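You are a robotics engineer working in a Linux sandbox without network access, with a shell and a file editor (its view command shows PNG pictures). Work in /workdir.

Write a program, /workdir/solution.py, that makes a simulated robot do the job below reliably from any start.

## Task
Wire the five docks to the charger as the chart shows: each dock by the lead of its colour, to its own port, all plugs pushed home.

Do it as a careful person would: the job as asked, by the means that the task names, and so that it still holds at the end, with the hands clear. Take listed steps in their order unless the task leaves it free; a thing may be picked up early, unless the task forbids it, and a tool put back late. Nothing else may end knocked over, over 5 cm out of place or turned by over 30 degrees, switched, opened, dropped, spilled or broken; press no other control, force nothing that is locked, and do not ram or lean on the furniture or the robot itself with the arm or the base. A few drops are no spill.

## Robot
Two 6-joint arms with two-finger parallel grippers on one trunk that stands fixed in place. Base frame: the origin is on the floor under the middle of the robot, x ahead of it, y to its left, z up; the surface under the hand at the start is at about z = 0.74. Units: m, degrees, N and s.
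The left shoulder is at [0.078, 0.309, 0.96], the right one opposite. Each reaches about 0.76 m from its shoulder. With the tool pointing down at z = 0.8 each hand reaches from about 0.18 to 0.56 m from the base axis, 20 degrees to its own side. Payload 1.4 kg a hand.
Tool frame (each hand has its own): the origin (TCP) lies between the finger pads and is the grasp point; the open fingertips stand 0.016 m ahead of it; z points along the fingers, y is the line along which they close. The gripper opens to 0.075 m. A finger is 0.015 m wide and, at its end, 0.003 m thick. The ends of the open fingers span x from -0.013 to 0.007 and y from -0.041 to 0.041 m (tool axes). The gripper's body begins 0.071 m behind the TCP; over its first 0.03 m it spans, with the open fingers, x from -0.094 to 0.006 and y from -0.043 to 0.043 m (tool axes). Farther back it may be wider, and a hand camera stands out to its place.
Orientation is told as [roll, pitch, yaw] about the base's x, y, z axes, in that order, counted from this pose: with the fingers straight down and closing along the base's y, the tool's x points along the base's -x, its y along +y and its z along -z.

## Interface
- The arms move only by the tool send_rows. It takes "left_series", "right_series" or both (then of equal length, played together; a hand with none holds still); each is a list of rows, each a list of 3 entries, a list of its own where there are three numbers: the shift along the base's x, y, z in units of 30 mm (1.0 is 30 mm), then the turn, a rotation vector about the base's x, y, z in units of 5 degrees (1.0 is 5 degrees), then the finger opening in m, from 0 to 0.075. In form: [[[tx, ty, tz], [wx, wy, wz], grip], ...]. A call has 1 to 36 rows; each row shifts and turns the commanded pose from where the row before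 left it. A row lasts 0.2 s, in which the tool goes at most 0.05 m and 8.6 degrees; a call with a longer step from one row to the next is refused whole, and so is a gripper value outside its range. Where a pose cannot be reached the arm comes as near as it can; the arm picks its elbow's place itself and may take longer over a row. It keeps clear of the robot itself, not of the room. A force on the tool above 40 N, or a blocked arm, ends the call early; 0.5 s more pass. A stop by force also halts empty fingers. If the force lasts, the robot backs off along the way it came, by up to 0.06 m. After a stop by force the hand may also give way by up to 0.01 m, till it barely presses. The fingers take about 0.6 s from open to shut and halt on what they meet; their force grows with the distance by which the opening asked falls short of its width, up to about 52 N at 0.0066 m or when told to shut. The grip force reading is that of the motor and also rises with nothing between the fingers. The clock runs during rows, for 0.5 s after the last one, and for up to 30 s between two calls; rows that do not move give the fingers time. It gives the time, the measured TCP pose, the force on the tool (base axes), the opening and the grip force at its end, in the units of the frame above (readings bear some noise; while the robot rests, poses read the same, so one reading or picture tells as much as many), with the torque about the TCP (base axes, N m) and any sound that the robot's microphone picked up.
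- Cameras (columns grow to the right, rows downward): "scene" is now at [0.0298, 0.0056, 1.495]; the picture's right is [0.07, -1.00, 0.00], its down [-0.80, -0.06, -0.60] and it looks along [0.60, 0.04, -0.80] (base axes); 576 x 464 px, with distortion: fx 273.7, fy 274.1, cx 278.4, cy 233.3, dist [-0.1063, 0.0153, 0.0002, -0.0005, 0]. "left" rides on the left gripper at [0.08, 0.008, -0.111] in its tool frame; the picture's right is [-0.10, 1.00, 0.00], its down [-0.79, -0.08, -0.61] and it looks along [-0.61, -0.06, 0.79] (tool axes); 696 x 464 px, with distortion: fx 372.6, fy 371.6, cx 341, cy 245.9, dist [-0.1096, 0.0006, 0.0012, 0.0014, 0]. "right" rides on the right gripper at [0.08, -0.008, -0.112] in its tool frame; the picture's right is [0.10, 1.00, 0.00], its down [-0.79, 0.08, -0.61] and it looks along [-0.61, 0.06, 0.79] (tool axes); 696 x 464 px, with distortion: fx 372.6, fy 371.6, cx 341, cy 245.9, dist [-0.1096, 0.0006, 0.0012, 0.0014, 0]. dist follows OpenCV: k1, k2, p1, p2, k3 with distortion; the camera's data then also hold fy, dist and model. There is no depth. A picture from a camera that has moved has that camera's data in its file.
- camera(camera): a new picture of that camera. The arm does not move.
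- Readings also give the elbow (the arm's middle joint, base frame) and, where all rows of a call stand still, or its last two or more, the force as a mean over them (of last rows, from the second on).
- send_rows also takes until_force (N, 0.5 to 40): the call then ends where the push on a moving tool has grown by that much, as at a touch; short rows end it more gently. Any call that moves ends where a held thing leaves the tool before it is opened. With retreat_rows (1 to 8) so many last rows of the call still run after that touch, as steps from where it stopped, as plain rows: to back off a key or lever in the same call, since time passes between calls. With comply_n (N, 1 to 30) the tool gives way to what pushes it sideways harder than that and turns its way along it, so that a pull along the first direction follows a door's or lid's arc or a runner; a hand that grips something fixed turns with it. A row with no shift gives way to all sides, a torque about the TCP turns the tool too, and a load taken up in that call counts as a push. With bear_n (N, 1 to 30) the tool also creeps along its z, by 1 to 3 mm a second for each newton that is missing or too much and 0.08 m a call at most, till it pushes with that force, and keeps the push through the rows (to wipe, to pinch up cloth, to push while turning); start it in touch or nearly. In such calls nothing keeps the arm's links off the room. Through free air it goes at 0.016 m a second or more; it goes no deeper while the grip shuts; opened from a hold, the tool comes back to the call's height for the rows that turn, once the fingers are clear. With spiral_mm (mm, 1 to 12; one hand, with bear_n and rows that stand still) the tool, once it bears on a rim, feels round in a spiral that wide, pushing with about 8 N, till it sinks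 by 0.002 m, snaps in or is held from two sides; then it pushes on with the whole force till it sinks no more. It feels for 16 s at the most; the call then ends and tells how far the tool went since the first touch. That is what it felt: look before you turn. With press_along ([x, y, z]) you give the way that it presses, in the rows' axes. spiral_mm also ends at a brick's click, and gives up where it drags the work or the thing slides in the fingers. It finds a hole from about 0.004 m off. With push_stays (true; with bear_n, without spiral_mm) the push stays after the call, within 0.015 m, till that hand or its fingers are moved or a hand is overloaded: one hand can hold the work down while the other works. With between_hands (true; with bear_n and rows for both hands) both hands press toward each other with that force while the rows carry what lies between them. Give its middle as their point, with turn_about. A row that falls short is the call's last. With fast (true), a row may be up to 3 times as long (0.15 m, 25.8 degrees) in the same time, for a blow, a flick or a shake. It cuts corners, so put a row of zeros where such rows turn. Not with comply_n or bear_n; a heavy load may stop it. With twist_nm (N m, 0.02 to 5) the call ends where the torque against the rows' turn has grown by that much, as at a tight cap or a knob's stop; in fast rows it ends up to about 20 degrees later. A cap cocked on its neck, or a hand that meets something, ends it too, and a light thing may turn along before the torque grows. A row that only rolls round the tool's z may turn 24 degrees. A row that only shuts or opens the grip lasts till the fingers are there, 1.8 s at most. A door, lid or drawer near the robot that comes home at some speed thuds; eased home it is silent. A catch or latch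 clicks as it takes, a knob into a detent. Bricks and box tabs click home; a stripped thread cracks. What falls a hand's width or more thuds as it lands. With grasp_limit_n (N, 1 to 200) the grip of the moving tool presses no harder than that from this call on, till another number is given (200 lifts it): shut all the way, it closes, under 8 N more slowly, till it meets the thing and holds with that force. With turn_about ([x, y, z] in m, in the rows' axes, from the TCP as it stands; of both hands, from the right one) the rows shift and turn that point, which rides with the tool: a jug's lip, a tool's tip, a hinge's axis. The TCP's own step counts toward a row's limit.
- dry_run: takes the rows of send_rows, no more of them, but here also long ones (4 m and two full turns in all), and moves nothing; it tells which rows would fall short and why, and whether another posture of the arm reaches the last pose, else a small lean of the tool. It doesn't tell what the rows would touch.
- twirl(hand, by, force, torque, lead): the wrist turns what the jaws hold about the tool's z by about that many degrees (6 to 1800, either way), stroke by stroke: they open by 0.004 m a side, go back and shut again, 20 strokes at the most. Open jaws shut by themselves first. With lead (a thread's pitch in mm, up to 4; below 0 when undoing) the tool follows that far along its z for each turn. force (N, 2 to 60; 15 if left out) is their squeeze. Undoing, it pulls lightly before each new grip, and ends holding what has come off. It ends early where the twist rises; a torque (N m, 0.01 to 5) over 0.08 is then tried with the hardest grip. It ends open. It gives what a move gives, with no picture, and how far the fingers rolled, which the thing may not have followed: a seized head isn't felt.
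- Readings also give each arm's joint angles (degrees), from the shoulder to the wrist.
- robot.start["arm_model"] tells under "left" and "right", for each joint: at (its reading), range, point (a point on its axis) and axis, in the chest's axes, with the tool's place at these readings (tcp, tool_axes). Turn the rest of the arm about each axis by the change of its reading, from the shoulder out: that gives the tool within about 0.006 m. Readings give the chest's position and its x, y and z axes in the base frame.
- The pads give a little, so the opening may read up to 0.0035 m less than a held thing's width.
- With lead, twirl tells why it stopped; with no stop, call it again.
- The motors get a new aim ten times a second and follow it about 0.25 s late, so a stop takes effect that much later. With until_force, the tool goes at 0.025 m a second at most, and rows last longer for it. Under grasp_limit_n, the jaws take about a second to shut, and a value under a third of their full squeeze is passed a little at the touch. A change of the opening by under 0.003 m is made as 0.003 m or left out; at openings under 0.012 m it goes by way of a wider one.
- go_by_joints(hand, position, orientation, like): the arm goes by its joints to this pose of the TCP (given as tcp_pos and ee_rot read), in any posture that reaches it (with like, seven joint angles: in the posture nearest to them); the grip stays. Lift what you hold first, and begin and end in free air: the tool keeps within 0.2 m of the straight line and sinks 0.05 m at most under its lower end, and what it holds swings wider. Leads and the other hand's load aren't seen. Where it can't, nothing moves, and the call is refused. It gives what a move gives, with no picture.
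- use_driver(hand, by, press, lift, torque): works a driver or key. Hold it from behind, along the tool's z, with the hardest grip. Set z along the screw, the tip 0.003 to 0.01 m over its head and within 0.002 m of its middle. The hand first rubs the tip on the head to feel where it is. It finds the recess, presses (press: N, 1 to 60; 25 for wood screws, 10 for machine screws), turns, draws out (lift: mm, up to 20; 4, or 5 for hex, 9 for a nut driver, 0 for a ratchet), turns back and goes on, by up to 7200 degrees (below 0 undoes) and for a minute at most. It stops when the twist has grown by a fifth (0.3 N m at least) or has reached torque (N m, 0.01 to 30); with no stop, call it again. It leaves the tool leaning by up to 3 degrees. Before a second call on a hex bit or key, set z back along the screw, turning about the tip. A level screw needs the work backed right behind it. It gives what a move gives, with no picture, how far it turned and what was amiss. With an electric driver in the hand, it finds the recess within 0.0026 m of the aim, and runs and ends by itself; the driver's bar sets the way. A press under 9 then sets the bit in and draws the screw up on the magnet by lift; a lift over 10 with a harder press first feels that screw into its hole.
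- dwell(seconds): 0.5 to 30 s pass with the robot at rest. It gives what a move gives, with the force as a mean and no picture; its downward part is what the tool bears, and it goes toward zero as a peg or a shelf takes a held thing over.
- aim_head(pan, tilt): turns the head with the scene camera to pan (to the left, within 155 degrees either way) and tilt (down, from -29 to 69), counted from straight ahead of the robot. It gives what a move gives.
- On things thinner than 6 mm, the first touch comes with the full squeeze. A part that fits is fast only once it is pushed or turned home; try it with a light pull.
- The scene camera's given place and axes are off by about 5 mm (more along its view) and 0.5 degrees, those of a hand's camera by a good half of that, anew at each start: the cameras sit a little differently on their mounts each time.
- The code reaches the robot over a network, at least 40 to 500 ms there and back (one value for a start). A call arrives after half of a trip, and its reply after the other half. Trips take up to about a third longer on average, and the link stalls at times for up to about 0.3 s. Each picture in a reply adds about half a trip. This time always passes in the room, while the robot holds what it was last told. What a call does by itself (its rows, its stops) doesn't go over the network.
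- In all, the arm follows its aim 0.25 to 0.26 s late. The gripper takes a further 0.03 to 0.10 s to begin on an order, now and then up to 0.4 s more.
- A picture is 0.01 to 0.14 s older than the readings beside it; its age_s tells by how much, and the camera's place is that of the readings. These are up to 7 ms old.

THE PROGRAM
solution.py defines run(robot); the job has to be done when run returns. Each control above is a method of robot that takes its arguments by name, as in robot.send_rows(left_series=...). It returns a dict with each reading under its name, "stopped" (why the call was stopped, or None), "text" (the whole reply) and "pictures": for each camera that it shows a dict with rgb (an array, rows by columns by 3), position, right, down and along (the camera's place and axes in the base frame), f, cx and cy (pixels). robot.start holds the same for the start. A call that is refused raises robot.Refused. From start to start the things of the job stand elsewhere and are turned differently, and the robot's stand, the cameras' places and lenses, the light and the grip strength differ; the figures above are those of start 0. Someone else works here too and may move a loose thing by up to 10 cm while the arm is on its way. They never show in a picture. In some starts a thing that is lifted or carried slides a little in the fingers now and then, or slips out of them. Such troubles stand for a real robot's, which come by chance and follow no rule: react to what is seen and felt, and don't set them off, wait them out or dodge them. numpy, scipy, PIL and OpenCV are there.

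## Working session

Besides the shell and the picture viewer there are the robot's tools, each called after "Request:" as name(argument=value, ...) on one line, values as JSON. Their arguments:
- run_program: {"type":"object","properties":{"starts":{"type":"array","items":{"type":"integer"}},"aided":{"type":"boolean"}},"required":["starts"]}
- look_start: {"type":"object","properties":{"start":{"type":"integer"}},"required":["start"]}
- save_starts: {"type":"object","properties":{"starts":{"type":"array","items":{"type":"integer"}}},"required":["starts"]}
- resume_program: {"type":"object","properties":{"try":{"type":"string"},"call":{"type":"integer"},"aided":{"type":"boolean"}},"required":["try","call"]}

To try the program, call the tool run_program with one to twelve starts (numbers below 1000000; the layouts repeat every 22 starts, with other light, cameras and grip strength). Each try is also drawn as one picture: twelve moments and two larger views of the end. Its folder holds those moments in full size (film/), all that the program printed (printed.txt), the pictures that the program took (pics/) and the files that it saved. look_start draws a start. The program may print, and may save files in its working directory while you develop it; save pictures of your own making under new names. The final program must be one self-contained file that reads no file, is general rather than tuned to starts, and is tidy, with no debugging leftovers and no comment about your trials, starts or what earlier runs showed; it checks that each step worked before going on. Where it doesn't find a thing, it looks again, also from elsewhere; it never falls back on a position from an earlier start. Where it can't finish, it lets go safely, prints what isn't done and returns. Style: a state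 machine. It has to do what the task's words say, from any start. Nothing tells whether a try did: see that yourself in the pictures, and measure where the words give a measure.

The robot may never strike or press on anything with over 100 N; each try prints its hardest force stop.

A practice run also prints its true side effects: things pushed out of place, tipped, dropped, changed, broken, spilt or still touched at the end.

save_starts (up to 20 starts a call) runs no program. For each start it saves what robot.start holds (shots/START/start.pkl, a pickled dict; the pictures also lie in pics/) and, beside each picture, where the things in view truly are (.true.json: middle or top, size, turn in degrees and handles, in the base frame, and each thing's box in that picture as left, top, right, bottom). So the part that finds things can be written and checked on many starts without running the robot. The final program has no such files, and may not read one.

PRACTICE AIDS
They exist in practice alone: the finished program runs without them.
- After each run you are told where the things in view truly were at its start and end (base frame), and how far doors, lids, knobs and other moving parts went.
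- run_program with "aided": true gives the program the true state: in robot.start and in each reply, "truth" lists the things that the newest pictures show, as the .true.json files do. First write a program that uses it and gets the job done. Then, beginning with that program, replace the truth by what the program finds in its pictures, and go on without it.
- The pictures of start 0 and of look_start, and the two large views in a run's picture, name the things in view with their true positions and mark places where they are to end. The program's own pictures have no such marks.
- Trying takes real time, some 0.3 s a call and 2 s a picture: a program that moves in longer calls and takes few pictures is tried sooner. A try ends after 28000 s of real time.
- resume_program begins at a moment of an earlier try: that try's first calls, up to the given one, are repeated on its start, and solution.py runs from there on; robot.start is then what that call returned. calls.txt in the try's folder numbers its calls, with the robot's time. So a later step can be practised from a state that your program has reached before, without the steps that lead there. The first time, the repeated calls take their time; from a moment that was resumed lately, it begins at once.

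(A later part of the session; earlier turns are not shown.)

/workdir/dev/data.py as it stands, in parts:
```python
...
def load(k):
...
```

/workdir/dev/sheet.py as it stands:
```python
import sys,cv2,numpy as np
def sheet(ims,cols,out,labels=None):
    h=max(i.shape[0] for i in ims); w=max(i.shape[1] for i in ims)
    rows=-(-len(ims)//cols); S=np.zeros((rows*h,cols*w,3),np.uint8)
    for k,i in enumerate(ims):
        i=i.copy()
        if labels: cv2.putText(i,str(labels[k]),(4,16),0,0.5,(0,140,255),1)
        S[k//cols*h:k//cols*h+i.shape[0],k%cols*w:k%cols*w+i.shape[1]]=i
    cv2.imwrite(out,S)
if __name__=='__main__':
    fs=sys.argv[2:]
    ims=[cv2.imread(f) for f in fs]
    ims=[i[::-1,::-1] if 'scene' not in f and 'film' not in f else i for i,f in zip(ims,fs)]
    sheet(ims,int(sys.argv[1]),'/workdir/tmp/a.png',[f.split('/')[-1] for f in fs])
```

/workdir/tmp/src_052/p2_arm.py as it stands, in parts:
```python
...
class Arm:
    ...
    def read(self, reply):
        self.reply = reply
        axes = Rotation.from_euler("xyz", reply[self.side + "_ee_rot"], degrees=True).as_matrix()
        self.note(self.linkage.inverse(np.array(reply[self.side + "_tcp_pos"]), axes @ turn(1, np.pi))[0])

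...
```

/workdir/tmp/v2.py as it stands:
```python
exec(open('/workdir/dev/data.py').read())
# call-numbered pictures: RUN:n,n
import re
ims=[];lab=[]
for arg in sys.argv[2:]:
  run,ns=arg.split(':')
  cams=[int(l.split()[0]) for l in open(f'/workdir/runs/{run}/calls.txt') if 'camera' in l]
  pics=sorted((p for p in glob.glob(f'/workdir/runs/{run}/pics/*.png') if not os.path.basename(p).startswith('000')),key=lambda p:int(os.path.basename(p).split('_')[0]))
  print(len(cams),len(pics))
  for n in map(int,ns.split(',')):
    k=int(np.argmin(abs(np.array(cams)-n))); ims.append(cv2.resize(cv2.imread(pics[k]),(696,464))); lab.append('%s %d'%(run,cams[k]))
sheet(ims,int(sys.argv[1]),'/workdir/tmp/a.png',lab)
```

```bash
cd /workdir && python3 dev/brief.py 052_start227 | cut -c1-330 | head -90
```

```text
 socket err 1.6 [6, 7, 7, 7, 6, 6, 8, 8, 7, 6] chart True [1.07 1.02 0.3]
Ys #63 at [0.33 -0.054] yaw -114 w 13.0 COVERED FLANKED PINNED
Ps #65 at [0.487 -0.207] yaw -85 w 12.6 grip right 28 roll18 stage [0.375 -0.27] -45 low 0.01 0.0122
Ps #77 at [0.377 -0.276] yaw -54 w 12.4 grip right 43 low 0.03 0.0119 align#87 [1.2 3.1] [-1.7 -3.6] [1.2 3.1] [-0.6 -2.5] [1.9 2.9] [-1.9 -3.2] [-1.4 -2.6] [3.2 4.7] [0 -0.2] push [-0 0.4] STOP r12 r the arm was blocked STOP r11 r the arm was blocked *snap
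Ys #126 at [0.329 -0.054] yaw -114 w 12.8 COVERED FLANKED PINNED
Gf #128 at [0.31 0.213] yaw 91 w 16.1 grip left 0 stage [0.3 0.63] 75 tow low 0.01 0.0159
Ys #143 at [0.33 -0.054] yaw -114 w 12.8 COVERED FLANKED PINNED
Bf #145 at [0.404 0.317] yaw 90 w 15.5 grip left 28 stage [0.33 0.66] 75 tow low 0.02 0.0157
Ys #160 at [0.33 -0.052] yaw -102 w 12.8 COVERED FLANKED PINNED
Rf #162 notseen near [0.35 -0.19] true [0.358, 0.3, 0.748]
Rs #166 at [0.349 -0.188] yaw -84 w 11.1 h13 grip right -12 flip stage [0.345 -0.27] -45 ROLL on its side 90 low 0.01 0.0099
Rs #178 at [0.346 -0.272] yaw -51 w 11.5 h13 grip right 28 stage [0.36 -0.39] 0 tip-1 ROLL on its side 90 low 0.01 0.0096
Rs #190 at [0.361 -0.401] yaw -12 w 10.7 h13 grip right 43 roll38 land [1.2 -1.1 -0.3] fixed !! SETBACK the fingers closed to 0.0 m on Rs low 0.06 0.0 recover#198
Rs #202 at [0.367 -0.39] yaw -7 w 10.8 h13 grip right 28 stage [0.375 -0.45] -60 ROLL on its side 90 low 0.01 0.0099
Rs #214 at [0.375 -0.448] yaw -50 w 11.5 h13 grip right 28 stage [0.39 -0.51] 0 tip-1 ROLL on its side 90 low 0.01 0.0101
Rs #226 at [0.389 -0.557] yaw -47 w 10.8 h13 grip right 43 roll38 land [1.7 -2.6 0.8] fixed !! SETBACK the fingers closed to 0.0 m on Rs low 0.04 0.0 recover#235
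Rs #239 at [0.402 -0.552] yaw -43 w 11.1 h13 grip right 0 stage [0.405 -0.57] -60 ROLL on its side 90 low 0.01 0.0099
Rs #251 at [0.405 -0.569] yaw -60 w 11.3 h13 grip right 28 stage [0.315 -0.6] -75 tip-1 ROLL on its side 90 low 0.01 0.0099
Rs #263 at [0.319 -0.6] yaw -83 w 12.3 ttilt -1 grip right 43 roll38 !! SETBACK the fingers closed to 0.0 m on Rs low 0.07 0.0 recover#270
Rs #274 at [0.328 -0.601] yaw -82 w 12.3 ttilt -1 grip right 0 stage [0.345 -0.54] -75 STOP r5 r the arm was blocked (forearm on something outside) !! SETBACK the right arm stopped: r5 r the arm was blocked (forearm on something outside) recover#278
Rs #281 at [0.328 -0.601] yaw -82 w 12.3 ttilt -1 tug#283 piece [0.321 -0.532] right 0 to [0.33 -0.45]
Rs #295 at [0.33 -0.52] yaw -92 w 12.4 ttilt -1 grip right 43 roll38 land [5.8 -5 -0.6] fixed !! SETBACK the fingers closed to 0.0 m on Rs low 0.05 0.0 recover#303
Rs #307 at [0.351 -0.527] yaw -77 w 12.3 ttilt -1 grip right 0 stage [0.345 -0.54] -75 low 0.01 0.0119
Rs #319 at [0.346 -0.539] yaw -73 w 12.4 ttilt -1 grip right 43 low 0.04 0.0119 align#329 [-2 2.5] [1 0.6] push *snap
Ys #342 at [0.33 -0.052] yaw -102 w 12.6 grip right -12 flip stage [0.375 -0.15] -30 low 0.01 0.0119
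Ys #354 at [0.373 -0.157] yaw -41 w 12.2 ttilt -7 h16 grip right 43 NOSEDOWN -6 low 0.06 0.0122 align#365 [0.4 0.2] push STOP r11 r the arm was blocked STOP r10 r the arm was blocked STOP r9 r the arm was blocked STOP r14 r the arm was blocked *snap
Rf #384 at [0.32 -0.098] yaw 39 w 16.8 ttilt 1 COVERED FLANKED PINNED
Yf #386 at [0.346 0.141] yaw 72 w 16.4 FLANKED PINNED
Pf #388 at [0.371 0.194] yaw 80 w 16.7 ttilt -5 h15 grip right 43 low 0.03 0.0162 align#399 [0.2 0.1] push *snap
Rf #409 at [0.32 -0.098] yaw 39 w 16.7 ttilt 1 COVERED FLANKED PINNED
Yf #411 at [0.343 0.138] yaw 76 w 16.4 FLANKED PINNED
Rf #413 at [0.321 -0.098] yaw 39 w 16.7 ttilt 1 COVERED FLANKED PINNED grip left 0 flip stage [0.375 -0.06] 60 low 0.01 0.0159
Rf #425 at [0.377 -0.056] yaw 60 w 16.5 ttilt -4 h14 grip right 43 low 0.03 0.0159 align#436 [-0.9 3.2] [0.3 0.5] push *snap
Yf #449 at [0.342 0.132] yaw 78 w 16.3 FLANKED PINNED
Yf #451 at [0.341 0.132] yaw 78 w 16.4 FLANKED PINNED grip left 0 stage [0.42 0.09] 30 low 0.01 0.0162
Yf #463 at [0.416 0.092] yaw 35 w 16.3 ttilt -2 PINNED
Yf #465 at [0.416 0.092] yaw 35 w 16.4 ttilt -2 PINNED grip left 43 low 0.04 0.0162 align#475 [3.3 2.7] !! SETBACK Yf is not in the hand as it should be recover#481 inspect#487 Yf 0.93 inf OUT Yf 0.90 inf OUT
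Bf #493 at [0.329 0.497] yaw 99 w 15.8 grip left 0 stage [0.375 0.6] 30 tow low 0.01 0.0159
Yf #507 at [0.404 0.147] yaw 68 w 16.6 ttilt -4 h14 COVERED FLANKED PINNED
Yf #509 at [0.406 0.146] yaw 68 w 16.7 ttilt -4 h14 COVERED FLANKED PINNED grip left 15 stage [0.465 0.12] 15 land [10.9 -4.4 4.4] fixed low 0.02 0.0157
Yf #522 at [0.459 0.117] yaw 41 w 16.3 ttilt -10 h19 grip left 43 NOSEDOWN -8 land [-0 0.1 -1.1] fixed low 0.07 0.0162 align#534 [-0 5.1] [0.4 0.5] push *snap
Bs #547 notseen near [0.3 0.7] true [0.262, 0.703, 0.779]
Bs #551 notseen near [0.4 0.5] true [0.278, 0.556, 0.75] at [0.394 0.514] yaw 26 w 15.8 ttilt -5 h21 grip left 28 stage [0.375 0.51] -15 !! SETBACK the fingers closed to 0.0159 m on Bs low 0.01 0.0159 recover#560
Bs #564 at [0.281 0.558] yaw -71 w 13.2 ttilt -5 h21 FLANKED tug#566 piece [0.223 0.597] left 0 to [0.39 0.66] land [2.4 2.5 0.3] fixed !! SETBACK the fingers closed to 0.0 m on the cord of Bs recover#572
Bs #576 at [0.281 0.558] yaw -71 w 13.3 ttilt -5 h21 FLANKED grip left -12 flip stage [0.375 0.45] -30 ROLL on its side 60 low 0.01 0.0099
Bs #588 at [0.384 0.474] yaw -68 w 10.8 ttilt -1 h17 grip left 28 stage [0.39 0.33] 0 tip-1 !! SETBACK the fingers closed to 0.0148 m on Bs low 0.27 0.0148 recover#595
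Bf #599 at [0.396 0.511] yaw 31 w 15.9 grip left 38 stage [0.375 0.6] 30 tow !! SETBACK Bf does not lie where it was seen low 0.20 0.0287 recover#604
Bf #607 at [0.396 0.511] yaw 31 w 16.0 grip left 38 stage [0.375 0.6] 30 tow !! SETBACK Bf does not lie where it was seen low 0.20 0.0287 recover#612
Bf #615 at [0.396 0.511] yaw 30 w 16.0 tug#617 piece [0.277 0.426] left 0 to [0.36 0.27]
Bf #629 at [0.381 0.4] yaw 85 w 16.3 grip left 43 stage [0.375 0.6] 30 tow !! SETBACK Bf does not lie where it was seen low 0.28 0.029 recover#634
Bf #637 at [0.382 0.401] yaw 86 w 16.0 grip left 43 stage [0.375 0.6] 30 tow !! SETBACK Bf does not lie where it was seen low 0.28 0.029 recover#642
Bf #645 at [0.381 0.4] yaw 86 w 16.0 tug#647 piece [0.327 0.251] left 0 to [0.36 0.15]
Bf #659 at [0.403 0.302] yaw 82 w 16.5 grip left 15 stage [0.375 0.6] 30 tow low 0.09 0.0157
Bs #673 at [0.339 0.55] yaw -105 w 10.6 ttilt -3 h18 tug#675 piece [0.279 0.522] left 0 to [0.315 0.39] land [-0.5 -0.6 0.4] fixed
Bf #688 notseen near [0.39 0.45] true [0.386, 0.459, 0.745] notseen near [0.39 0.45] true [0.386, 0.459, 0.745] search#692 notseen near [0.38 -0.45] true [0.386, 0.459, 0.745] notseen near [0.38 -0.25] true [0.386, 0.459, 0.745] notseen near [0.38 -0.05] true [0.386, 0.459, 0.745] notseen near [0.38 0.15] true [0.386, 0.459, 0.7
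Bf #706 notseen near [0.38 0.44] true [0.386, 0.459, 0.745] notseen near [0.38 0.44] true [0.386, 0.459, 0.745] search#710 tug#710 piece [0.312 0.534] left 0 to [0.345 0.63] land [-1.9 -0.2 0.3] fixed
Bs #724 at [0.437 0.533] yaw -120 w 11.1 h16 tug#726 piece [0.426 0.602] left 0 to [0.33 0.39]
Gf #738 at [0.295 0.635] yaw 72 w 16.1 grip left 43 low 0.03 0.0159 align#748 [2.7 2.1] [1.9 -2.9] [0.5 -3] [-1.6 3.6] [0.9 0.1] push STOP r11 l the arm was blocked STOP r11 l the arm was blocked *snap
Bf #775 at [0.369 0.38] yaw 41 w 16.8 grip left 28 stage [0.375 0.48] 30 tow low 0.08 0.0157
Bs #789 at [0.348 0.353] yaw -157 w 11.0 ttilt -1 h16 FLANKED PINNED grip left 15 flip stage [0.36 0.18] -90 low 0.04 0.0122
Bs #801 at [0.349 0.187] yaw -125 w 12.3 grip left 0 stage [0.405 0.15] -75 low 0.01 0.0122
Bs #813 at [0.395 0.157] yaw -108 w 12.1 grip left 43 low 0.04 0.0119 align#823 [0.1 -0.4] push *snap
Bf #835 at [0.319 0.323] yaw 23 w 16.0 PINNED grip left 15 stage [0.435 0.15] -75 low 0.01 0.0159
Bf #847 at [0.446 0.155] yaw -63 w 15.4 ttilt -15 h30 PINNED grip left 43 NOSEDOWN -16 land [1 0.6 -0.2] fixed ROLL on an edge 30 !! SETBACK the fingers closed to 0.0174 m on Bf low 0.19 0.0174 recover#856
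Bf #860 at [0.448 0.157] yaw -54 w 16.0 ttilt -14 h30 FLANKED PINNED grip left 43 roll29 low 0.04 0.0162 align#871 [2.8 -1.2] [0.6 2.1] [0 2] [0 2.1] [-0.5 -5.5] [-0.1 2.1] [-0 1.8] [0.2 1.6] [-0.8 -4.9] [0 1.5] [0 1.6] [0.8 -2.6] [-0.1 1.5] push *snap
Gs #917 notseen near [0.24 0.25] true [0.213, 0.287, 0.556] notseen near [0.24 0.25] true [0.213, 0.287, 0.556] search#921 notseen near [0.38 -0.45] true [0.213, 0.287, 0.556] notseen near [0.38 -0.25] true [0.213, 0.287, 0.556] notseen near [0.38 -0.05] true [0.213, 0.287, 0.556]
Gs #931 notseen near [0.55 0.17] true [0.213, 0.287, 0.556] notseen near [0.55 0.17] true [0.213, 0.287, 0.556] search#935 tug#935 piece [0.451 0.164] left 28 to [0.375 0.12] *pop inspect#946 Rs 0.02 0.7 Ys 0.02 1.2 Ys 0.02 1.0 Ps 0.02 0.8 Rf 0.01 -0.2 Pf 0.02 -0.5 Yf 0.01 -0.4 Bf 0.01 0.6 Gf 0.93 inf OUT Gf 0.93 inf OUT Gf 0.90
Gs #966 notseen near [0.24 0.27] true [0.212, 0.279, 0.558] notseen near [0.24 0.27] true [0.212, 0.279, 0.558] search#970 notseen near [0.38 -0.45] true [0.212, 0.279, 0.558] notseen near [0.38 -0.25] true [0.212, 0.279, 0.558] notseen near [0.38 -0.05] true [0.212, 0.279, 0.558] notseen near [0.38 0.15] true [0.212, 0.279, 0.5
Gs #998 notseen near [0.24 0.22] true [0.215, 0.222, 0.567] notseen near [0.24 0.22] true [0.215, 0.222, 0.567] search#1002 notseen near [0.38 -0.45] true [0.215, 0.222, 0.567] notseen near [0.38 -0.25] true [0.215, 0.222, 0.567]
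Gs #1009 notseen near [0.47 0.13] true [0.215, 0.222, 0.567] notseen near [0.47 0.13] true [0.215, 0.222, 0.567] notseen near [0.47 0.13] true [0.215, 0.222, 0.567] search#1017 tug#1017 piece [0.389 0.202] left 0 to [0.315 0.24] STOP r4 l the held thing left the tool !! SETBACK the left arm stopped: r4 l the held thing left the 
```

```bash
cd /workdir && cat > tmp/hv.py <<'EOF'
# hv.py COLS RUN:n,n  head views nearest to these calls, cropped
exec(open('/workdir/dev/data.py').read())
ims=[];lab=[]
for arg in sys.argv[2:]:
  run,ns=arg.split(':')
  H=[r for r in pickle.load(open(f'/workdir/runs/{run}/log.pkl','rb'))['log'] if r['what']=='head']
  if '-' in ns:
    a,b=map(int,ns.split('-')); rs=[r for r in H if a<=r['n']<=b]
  else: rs=[min(H,key=lambda r:abs(r['n']-int(n))) for n in ns.split(',')]
  for r in rs:
    im=cv2.imdecode(r['view']['rgb'],1)[...,::-1]
    ims.append(cv2.resize(im[195:365,0:576],None,fx=1.5,fy=1.5,interpolation=cv2.INTER_CUBIC)); lab.append('%s %d'%(run[4:],r['n']))
sheet(ims,int(sys.argv[1]),'/workdir/tmp/a.png',lab)
EOF
python3 tmp/hv.py 2 052_start220:60-403
```

```text
(no output)
```

View /workdir/tmp/a.png

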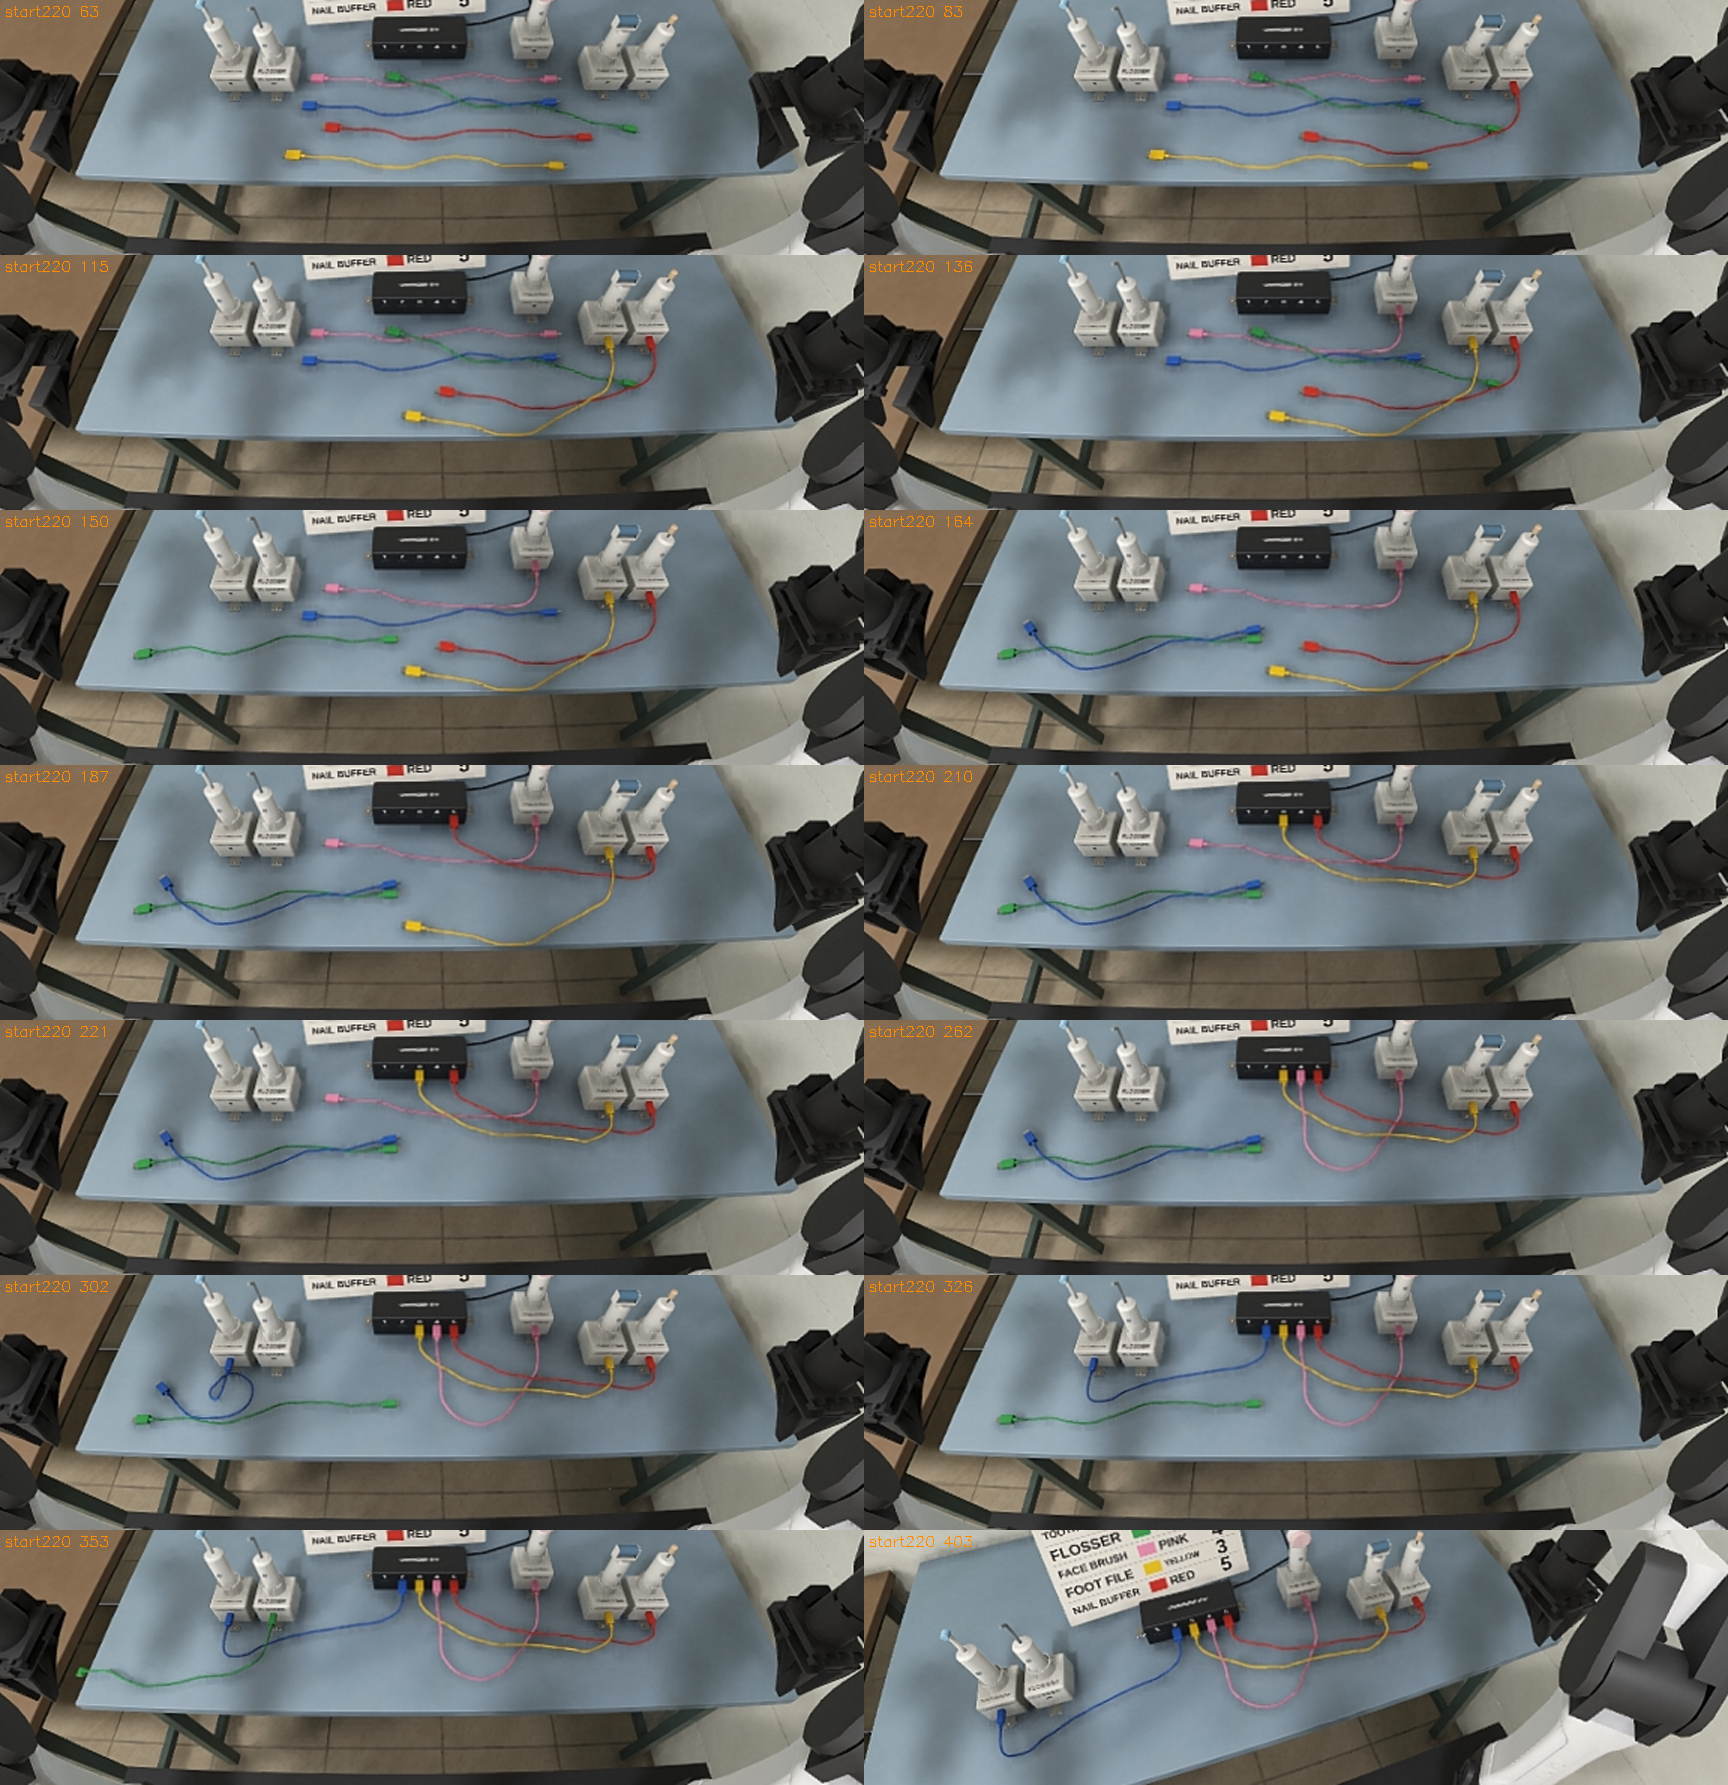

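```bash
cd /workdir && python3 tmp/hv.py 2 052_start227:63,128,145,160,166,342,384,449,493,507,547,564,599,673
```

```text
(no output)
```

View /workdir/tmp/a.png

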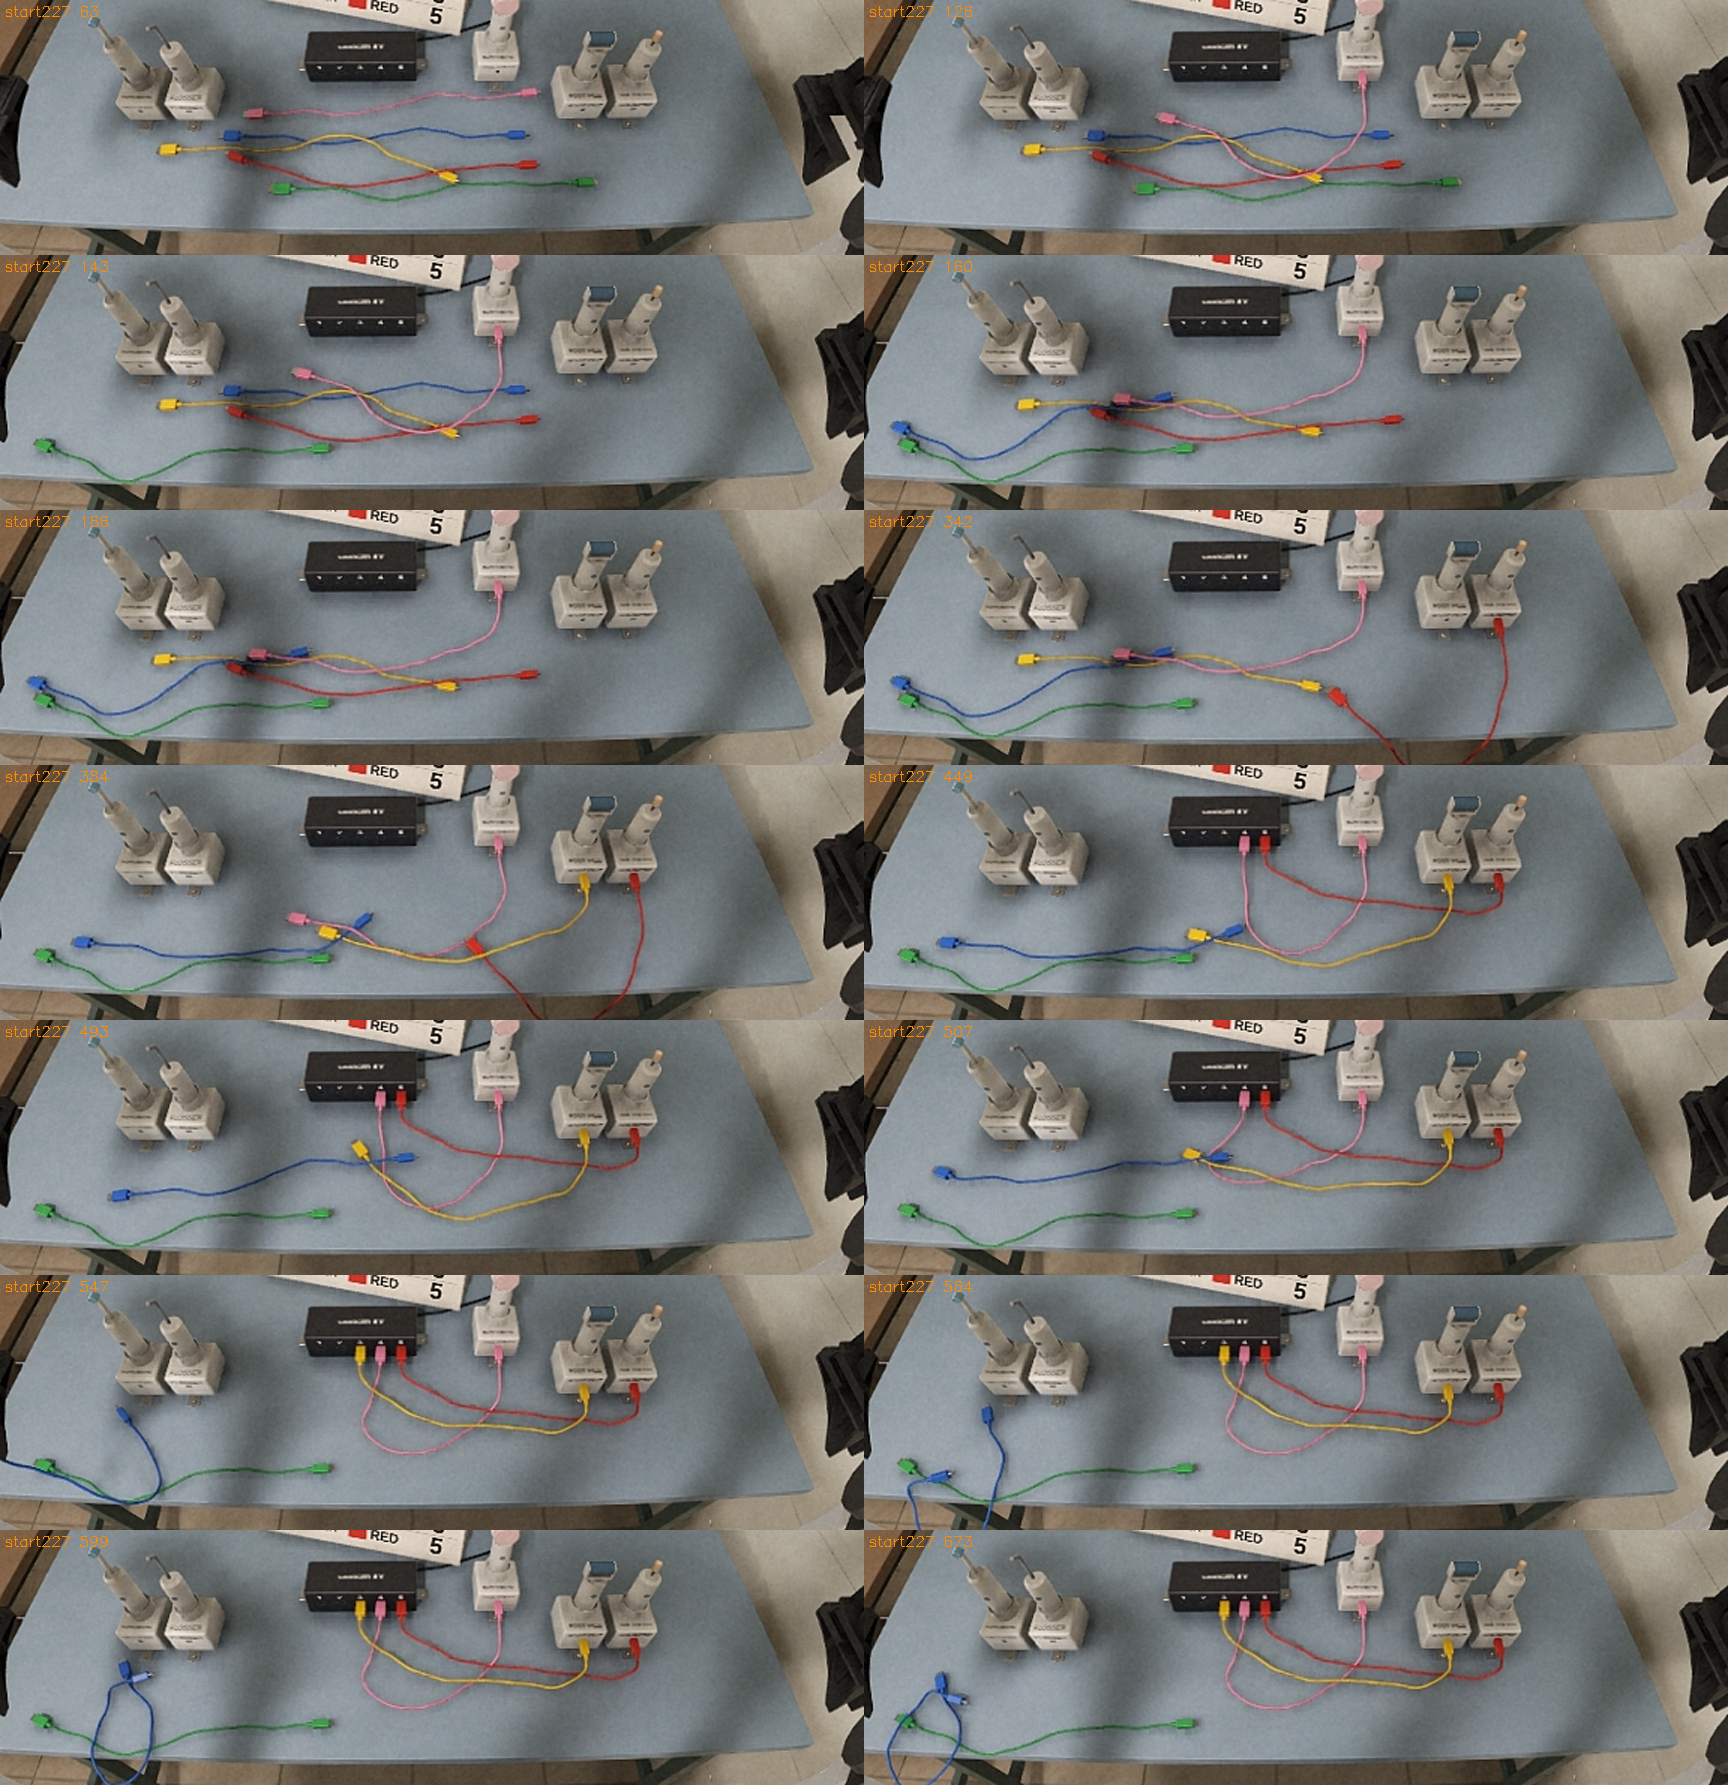

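```bash
cd /workdir && python3 tmp/v2.py 3 052_start227:509,514,524,528,536,543,546,549,553
```

```text
284 284
```

View /workdir/tmp/a.png

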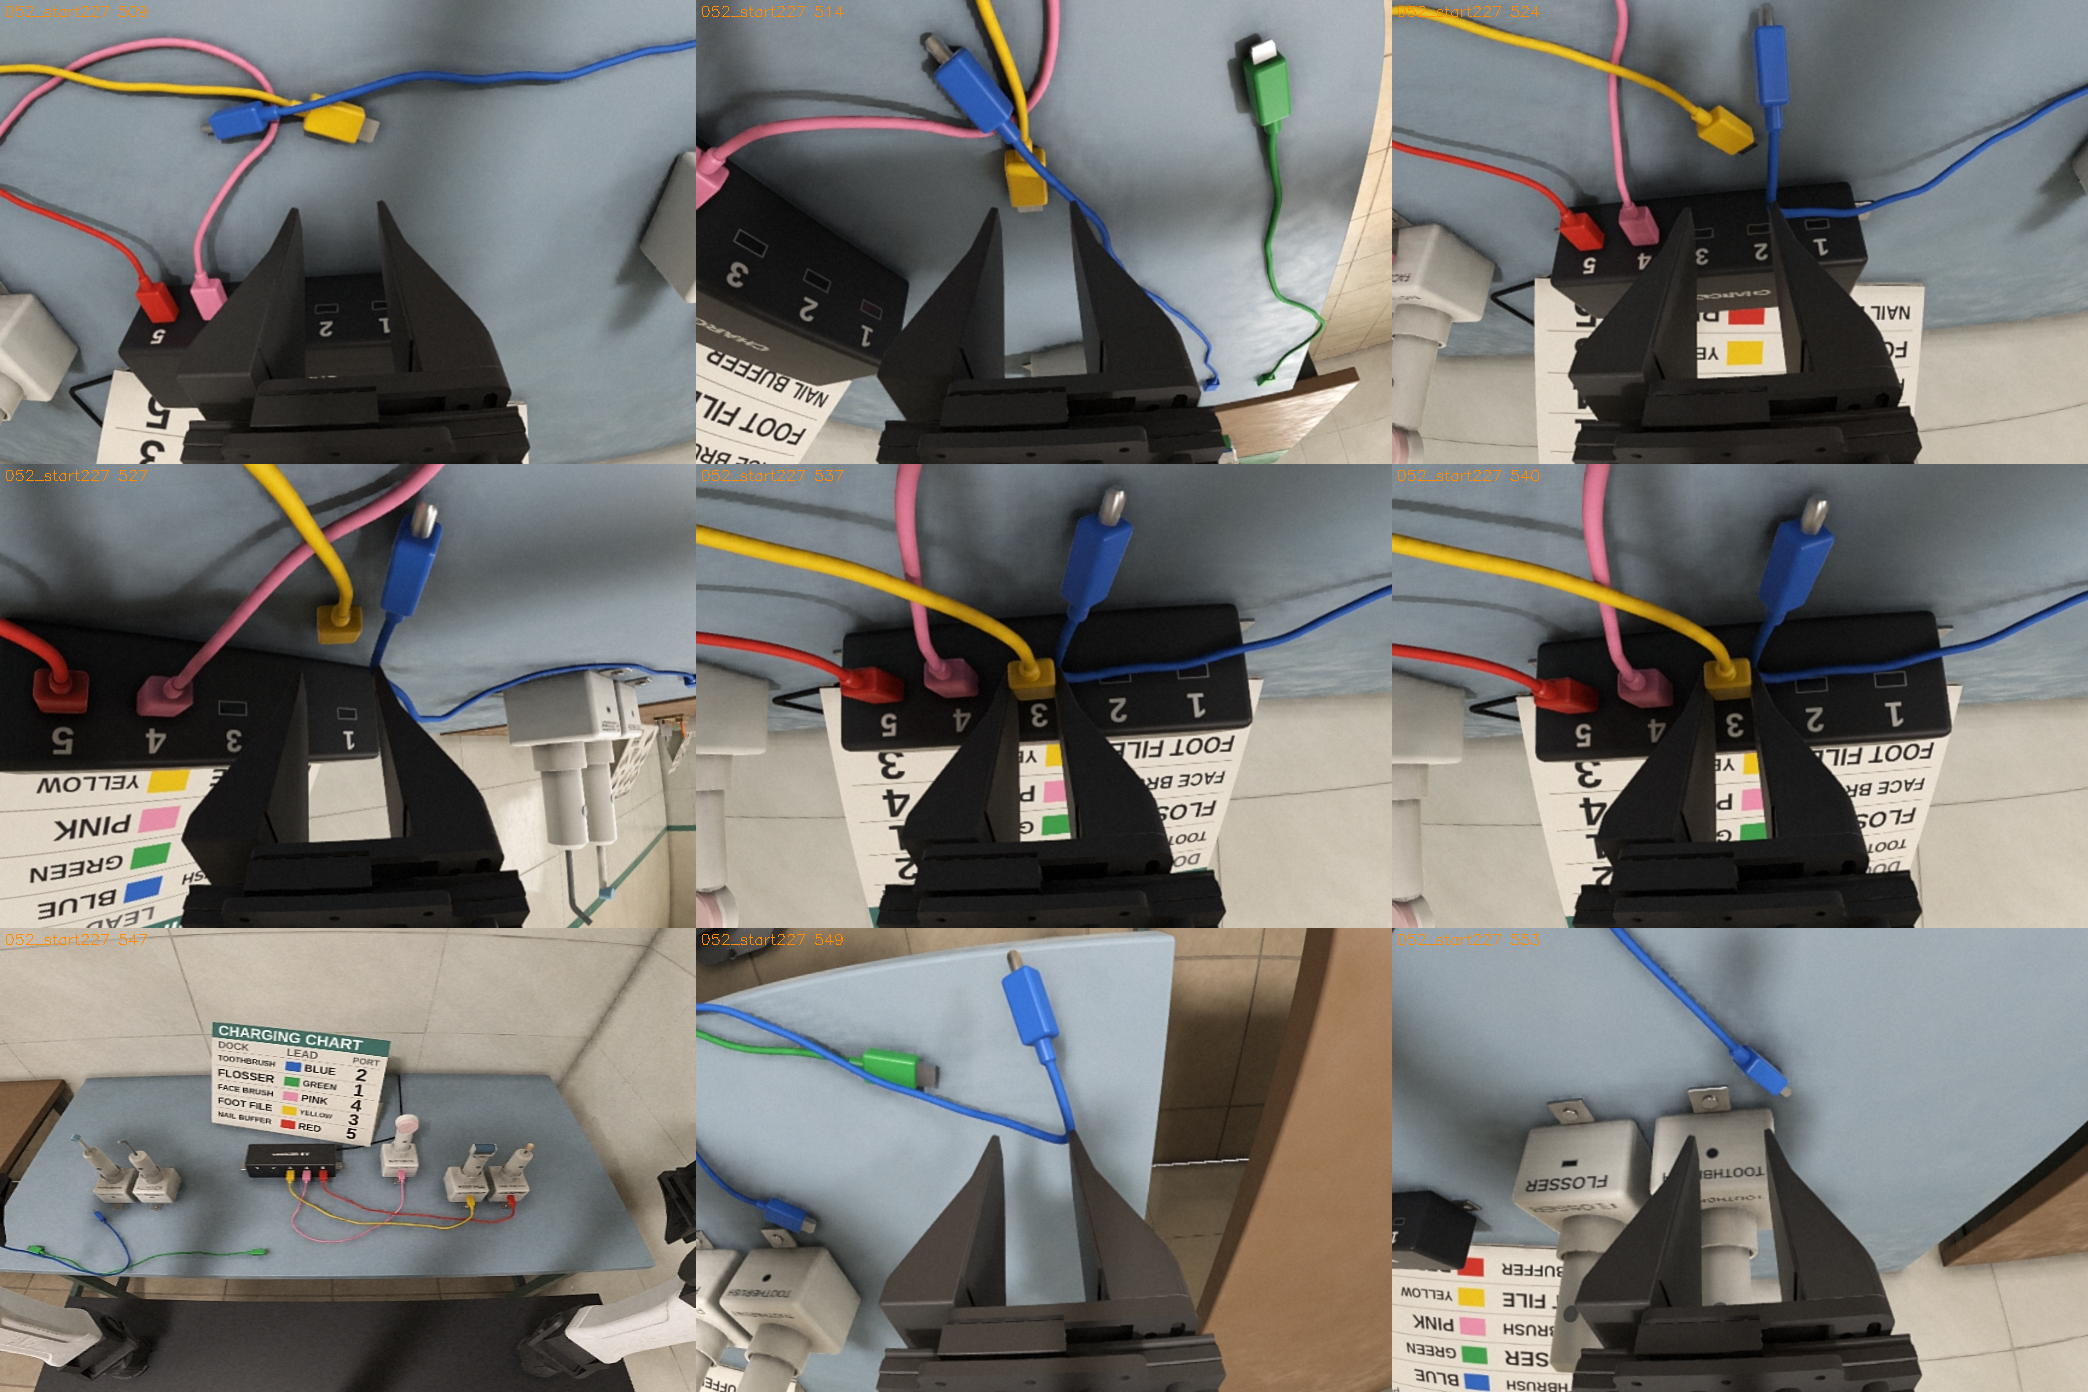

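```bash
cd /workdir && python3 dev/brief.py 052_start237 | cut -c1-260 | sed 's/align#.*push/ALIGN/' | head -70
```

```text
 socket err 4.6 [6, 7, 8, 7, 6, 6, 8, 8, 7, 6] chart True [1.08 0.99 0.26]
Rs #63 at [0.364 -0.156] yaw -89 w 11.6 FLANKED PINNED
Ys #65 at [0.33 -0.127] yaw -89 w 12.4 grip right -12 flip stage [0.405 -0.15] -30 low 0.01 0.0121
Ys #77 at [0.403 -0.155] yaw -40 w 12.2 ttilt -5 h15 grip right 43 low 0.04 0.012 ALIGN *snap
Rs #97 at [0.364 -0.156] yaw -90 w 11.7 PINNED
Ps #99 at [0.437 -0.186] yaw -88 w 12.5 grip right -12 flip stage [0.45 -0.18] -45 low 0.01 0.012
Ps #111 at [0.449 -0.187] yaw -55 w 12.4 grip right 43 low 0.02 0.012 ALIGN *snap
Rs #131 at [0.364 -0.157] yaw -90 w 11.7 FLANKED grip left 28 stage [0.405 -0.18] -30 low 0.02 0.0118
Rs #144 at [0.407 -0.18] yaw -33 w 11.9 ttilt -2 grip right 43 low 0.03 0.012 ALIGN *snap
Gf #165 at [0.292 0.242] yaw 91 w 16.1 grip left 0 stage [0.315 0.69] 75 tow low 0.01 0.0161
Bf #179 at [0.492 0.164] yaw 44 w 16.6 tug#181 piece [0.441 0.114] left 0 to [0.36 0.09] land [-0.7 0.7 -0.5] fixed
Bf #194 at [0.423 0.128] yaw 32 w 16.1 ttilt -2 grip left 0 stage [0.375 0.6] 45 tow low 0.01 0.0158
Rf #208 at [0.304 0.045] yaw 93 w 16.3 FLANKED grip right 0 stage [0.345 0] 75 low 0.01 0.0158
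Rf #220 at [0.345 -0.001] yaw 70 w 16.4 grip right 43 low 0.01 0.016 ALIGN *snap
Yf #246 at [0.287 0.147] yaw 97 w 16.2 FLANKED grip left 0 flip stage [0.435 0.09] 30 low 0.01 0.0162
Yf #258 at [0.433 0.097] yaw 39 w 16.5 ttilt -3 h13 FLANKED grip left 15 stage [0.435 0.03] 15 low 0.01 0.0157
Yf #270 at [0.434 0.031] yaw 18 w 16.3 ttilt -2 COVERED FLANKED
Pf #272 at [0.42 0.28] yaw 89 w 16.5 FLANKED grip left -12 flip stage [0.435 0.24] 45 low 0.01 0.0161
Pf #284 at [0.433 0.242] yaw 44 w 16.9 grip left 43 low 0.01 0.016 ALIGN *snap
Bf #304 at [0.394 0.447] yaw 110 w 16.0 ttilt -2 grip left -12 stage [0.36 0.6] 45 tow low 0.01 0.0161
Yf #318 at [0.389 0.154] yaw 69 w 16.5 COVERED FLANKED PINNED
Yf #320 at [0.391 0.153] yaw 69 w 16.5 FLANKED PINNED grip left 0 stage [0.39 0.06] 15 low 0.01 0.0158
Yf #332 at [0.407 0.087] yaw 28 w 16.7 PINNED
Yf #334 at [0.407 0.086] yaw 28 w 16.5 PINNED grip left 43 low 0.01 0.016 ALIGN *snap
Bf #354 at [0.358 0.528] yaw 90 w 15.9 grip left 43 low 0.03 0.016 ALIGN *snap
Bs #377 at [0.438 0.03] yaw -108 w 12.9 ttilt -22 h33 grip left 0 stage [0.33 0] -75 land [-1.3 -2.3 -0.6] fixed ROLL on its side 60 low 0.06 0.0101
Bs #390 at [0.339 0.008] yaw -113 w 12.5 grip left 28 stage [0.36 -0.06] -30 tip-1 low 0.02 0.0118
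Bs #402 at [0.372 -0.058] yaw -28 w 10.5 ttilt 6 h18 FLANKED grip right 0 flip stage [0.33 -0.15] -75 land [3.7 3.5 0.7] fixed ROLL on its side 90 low 0.02 0.01
Bs #416 at [0.33 -0.158] yaw -75 w 11.6 h13 grip left 28 stage [0.375 -0.12] -45 tip-1 land [0.2 0.7 -1.4] fixed ROLL on its side 90 low 0.01 0.01
Bs #430 at [0.375 -0.122] yaw -47 w 12.6 ttilt 9 h20 FLANKED grip left 43 roll38 land [1.5 -0.4 3.5] fixed ROLL on its side 90 !! SETBACK the fingers closed to 0.0097 m on Bs low 0.08 0.0097 recover#438
Bs #442 notseen near [0.37 -0.12] true [0.374, -0.122, 0.75] at [0.379 -0.123] yaw -52 w 10.1 ttilt 7 h22 FLANKED grip right 28 flip stage [0.3 -0.06] -135 tip-1 ROLL on its side -75 low 0.21 0.0097
Bs #457 at [0.298 -0.057] yaw -103 w 11.5 h13 grip left 48 roll38 land [-0 -2.9 1.4] fixed !! SETBACK the fingers closed to 0.0 m on Bs low 0.14 0.0 recover#466
Bs #470 at [0.311 -0.063] yaw -88 w 11.2 h13 grip right 0 flip stage [0.45 -0.09] -75 ROLL on its side 90 low 0.01 0.01
Bs #483 at [0.454 -0.093] yaw -71 w 12.1 ttilt -8 h19 grip left 28 stage [0.375 -0.18] -45 tip-1 ROLL on its side 90 low 0.03 0.01
Bs #496 at [0.381 -0.18] yaw -55 w 14.0 ttilt 7 h19 FLANKED grip left 43 roll38 NOSEDOWN -12 ROLL on its side 90 !! SETBACK the fingers closed to 0.0097 m on Bs low 0.20 0.0097 recover#504
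Bs #508 at [0.379 -0.178] yaw -58 w 13.7 ttilt 6 h19 FLANKED grip left 28 stage [0.42 -0.15] -30 tip-1 land [3.3 1.2 -1] fixed ROLL on its side 90 low 0.02 0.01
Bs #521 at [0.416 -0.145] yaw -41 w 14.3 ttilt -3 h19 COVERED FLANKED tug#523 piece [0.359 -0.099] right 0 to [0.315 -0.03]
Bs #536 at [0.348 -0.089] yaw -58 w 11.0 h13 grip left 43 roll38 land [1.6 -5.1 -0.9] fixed !! SETBACK the fingers closed to 0.0 m on Bs low 0.09 0.0 recover#544
Bs #548 at [0.363 -0.095] yaw -59 w 11.6 h13 FLANKED grip right 0 stage [0.405 -0.03] -75 land [1.5 0.6 2] fixed ROLL on its side 90 low 0.01 0.0098
Bs #562 at [0.41 -0.029] yaw -63 w 11.4 ttilt -7 h18 grip right 28 flip stage [0.315 0.06] -105 tip-1 ROLL on its side 90 low 0.02 0.0096
Bs #576 at [0.372 0.02] yaw -45 w 9.3 h13 grip left 43 roll38 land [-5.5 -8.8 -3.5] fixed !! SETBACK the fingers closed to 0.0 m on Bs low 0.08 0.0 recover#585
Gs #589 at [0.28 0.211] yaw -95 w 12.4 FLANKED grip left 0 stage [0.33 0.18] -75 low 0.01 0.012
Gs #601 at [0.329 0.18] yaw -77 w 12.2 ttilt -4 h13 grip left 43 NOSEDOWN -4 low 0.03 0.012 ALIGN *snap
Gf #625 at [0.32 0.707] yaw 52 w 16.4 grip left 43 low 0.03 0.016 ALIGN *snap
Bs #673 at [0.382 0.029] yaw -43 w 10.4 h13 grip left 0 stage [0.375 0.03] -75 !! SETBACK something is in the fingers' way at Bs low 0.01 0.0245 recover#680
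Bs #683 at [0.382 0.029] yaw -43 w 10.4 h13 tug#685 piece [0.331 0.084] left 0 to [0.285 0.15]
Bs #697 at [0.291 0.084] yaw -82 w 11.1 h13 grip left 0 stage [0.375 0.03] -75 ROLL on its side 90 low 0.01 0.01
Bs #709 at [0.382 0.033] yaw -62 w 10.2 h14 grip right 0 flip stage [0.435 0.03] -30 tip1 ROLL on its side 90 low 0.10 0.0101
Bs #722 at [0.438 0.027] yaw -22 w 10.9 ttilt -10 h24 grip left 43 roll-38 ROLL on its side 45 !! SETBACK the fingers closed to 0.0097 m on Bs low 0.05 0.0097 recover#730
Bs #734 at [0.441 0.019] yaw -22 w 10.4 ttilt -8 h21 grip left 15 stage [0.465 -0.03] -60 ROLL on its side -75 low 0.03 0.01
Bs #746 at [0.473 -0.028] yaw -50 w 11.0 ttilt -19 h28 grip right 28 stage [0.36 -0.24] -15 tip1 ROLL on its side 90 low 0.04 0.01
Bs #759 at [0.352 -0.238] yaw -27 w 11.4 h17 grip left 43 roll-38 land [1 -2.6 3.7] fixed low 0.04 0.0118 ALIGN *snap inspect#791 Rs 0.02 1.1 Ys 0.02 0.8 Rs 0.03 0.9 Ps 0.02 1.1 Ps 0.04 0.7 Rf 0.01 -0.1 Pf 0.02 
```

```bash
cd /workdir && cat > tmp/s1.py <<'EOF'
exec(open('/workdir/dev/data.py').read())
ims=[];lab=[]
for run in ['052_start227','052_start220','052_start237','052_start235']:
    D=pickle.load(open(f'/workdir/runs/{run}/log.pkl','rb'))
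    for k,s in enumerate(D['sockets'][:5]):
        f=s['face']; f=(255-(f/f.max()).clip(0,1)*255).astype(np.uint8)
        ims.append(cv2.cvtColor(cv2.resize(f,None,fx=2,fy=2),cv2.COLOR_GRAY2BGR)); lab.append(str(k+1))
sheet(ims,5,'/workdir/tmp/a.png',lab)
EOF
python3 tmp/s1.py
```

```text
(no output)
```

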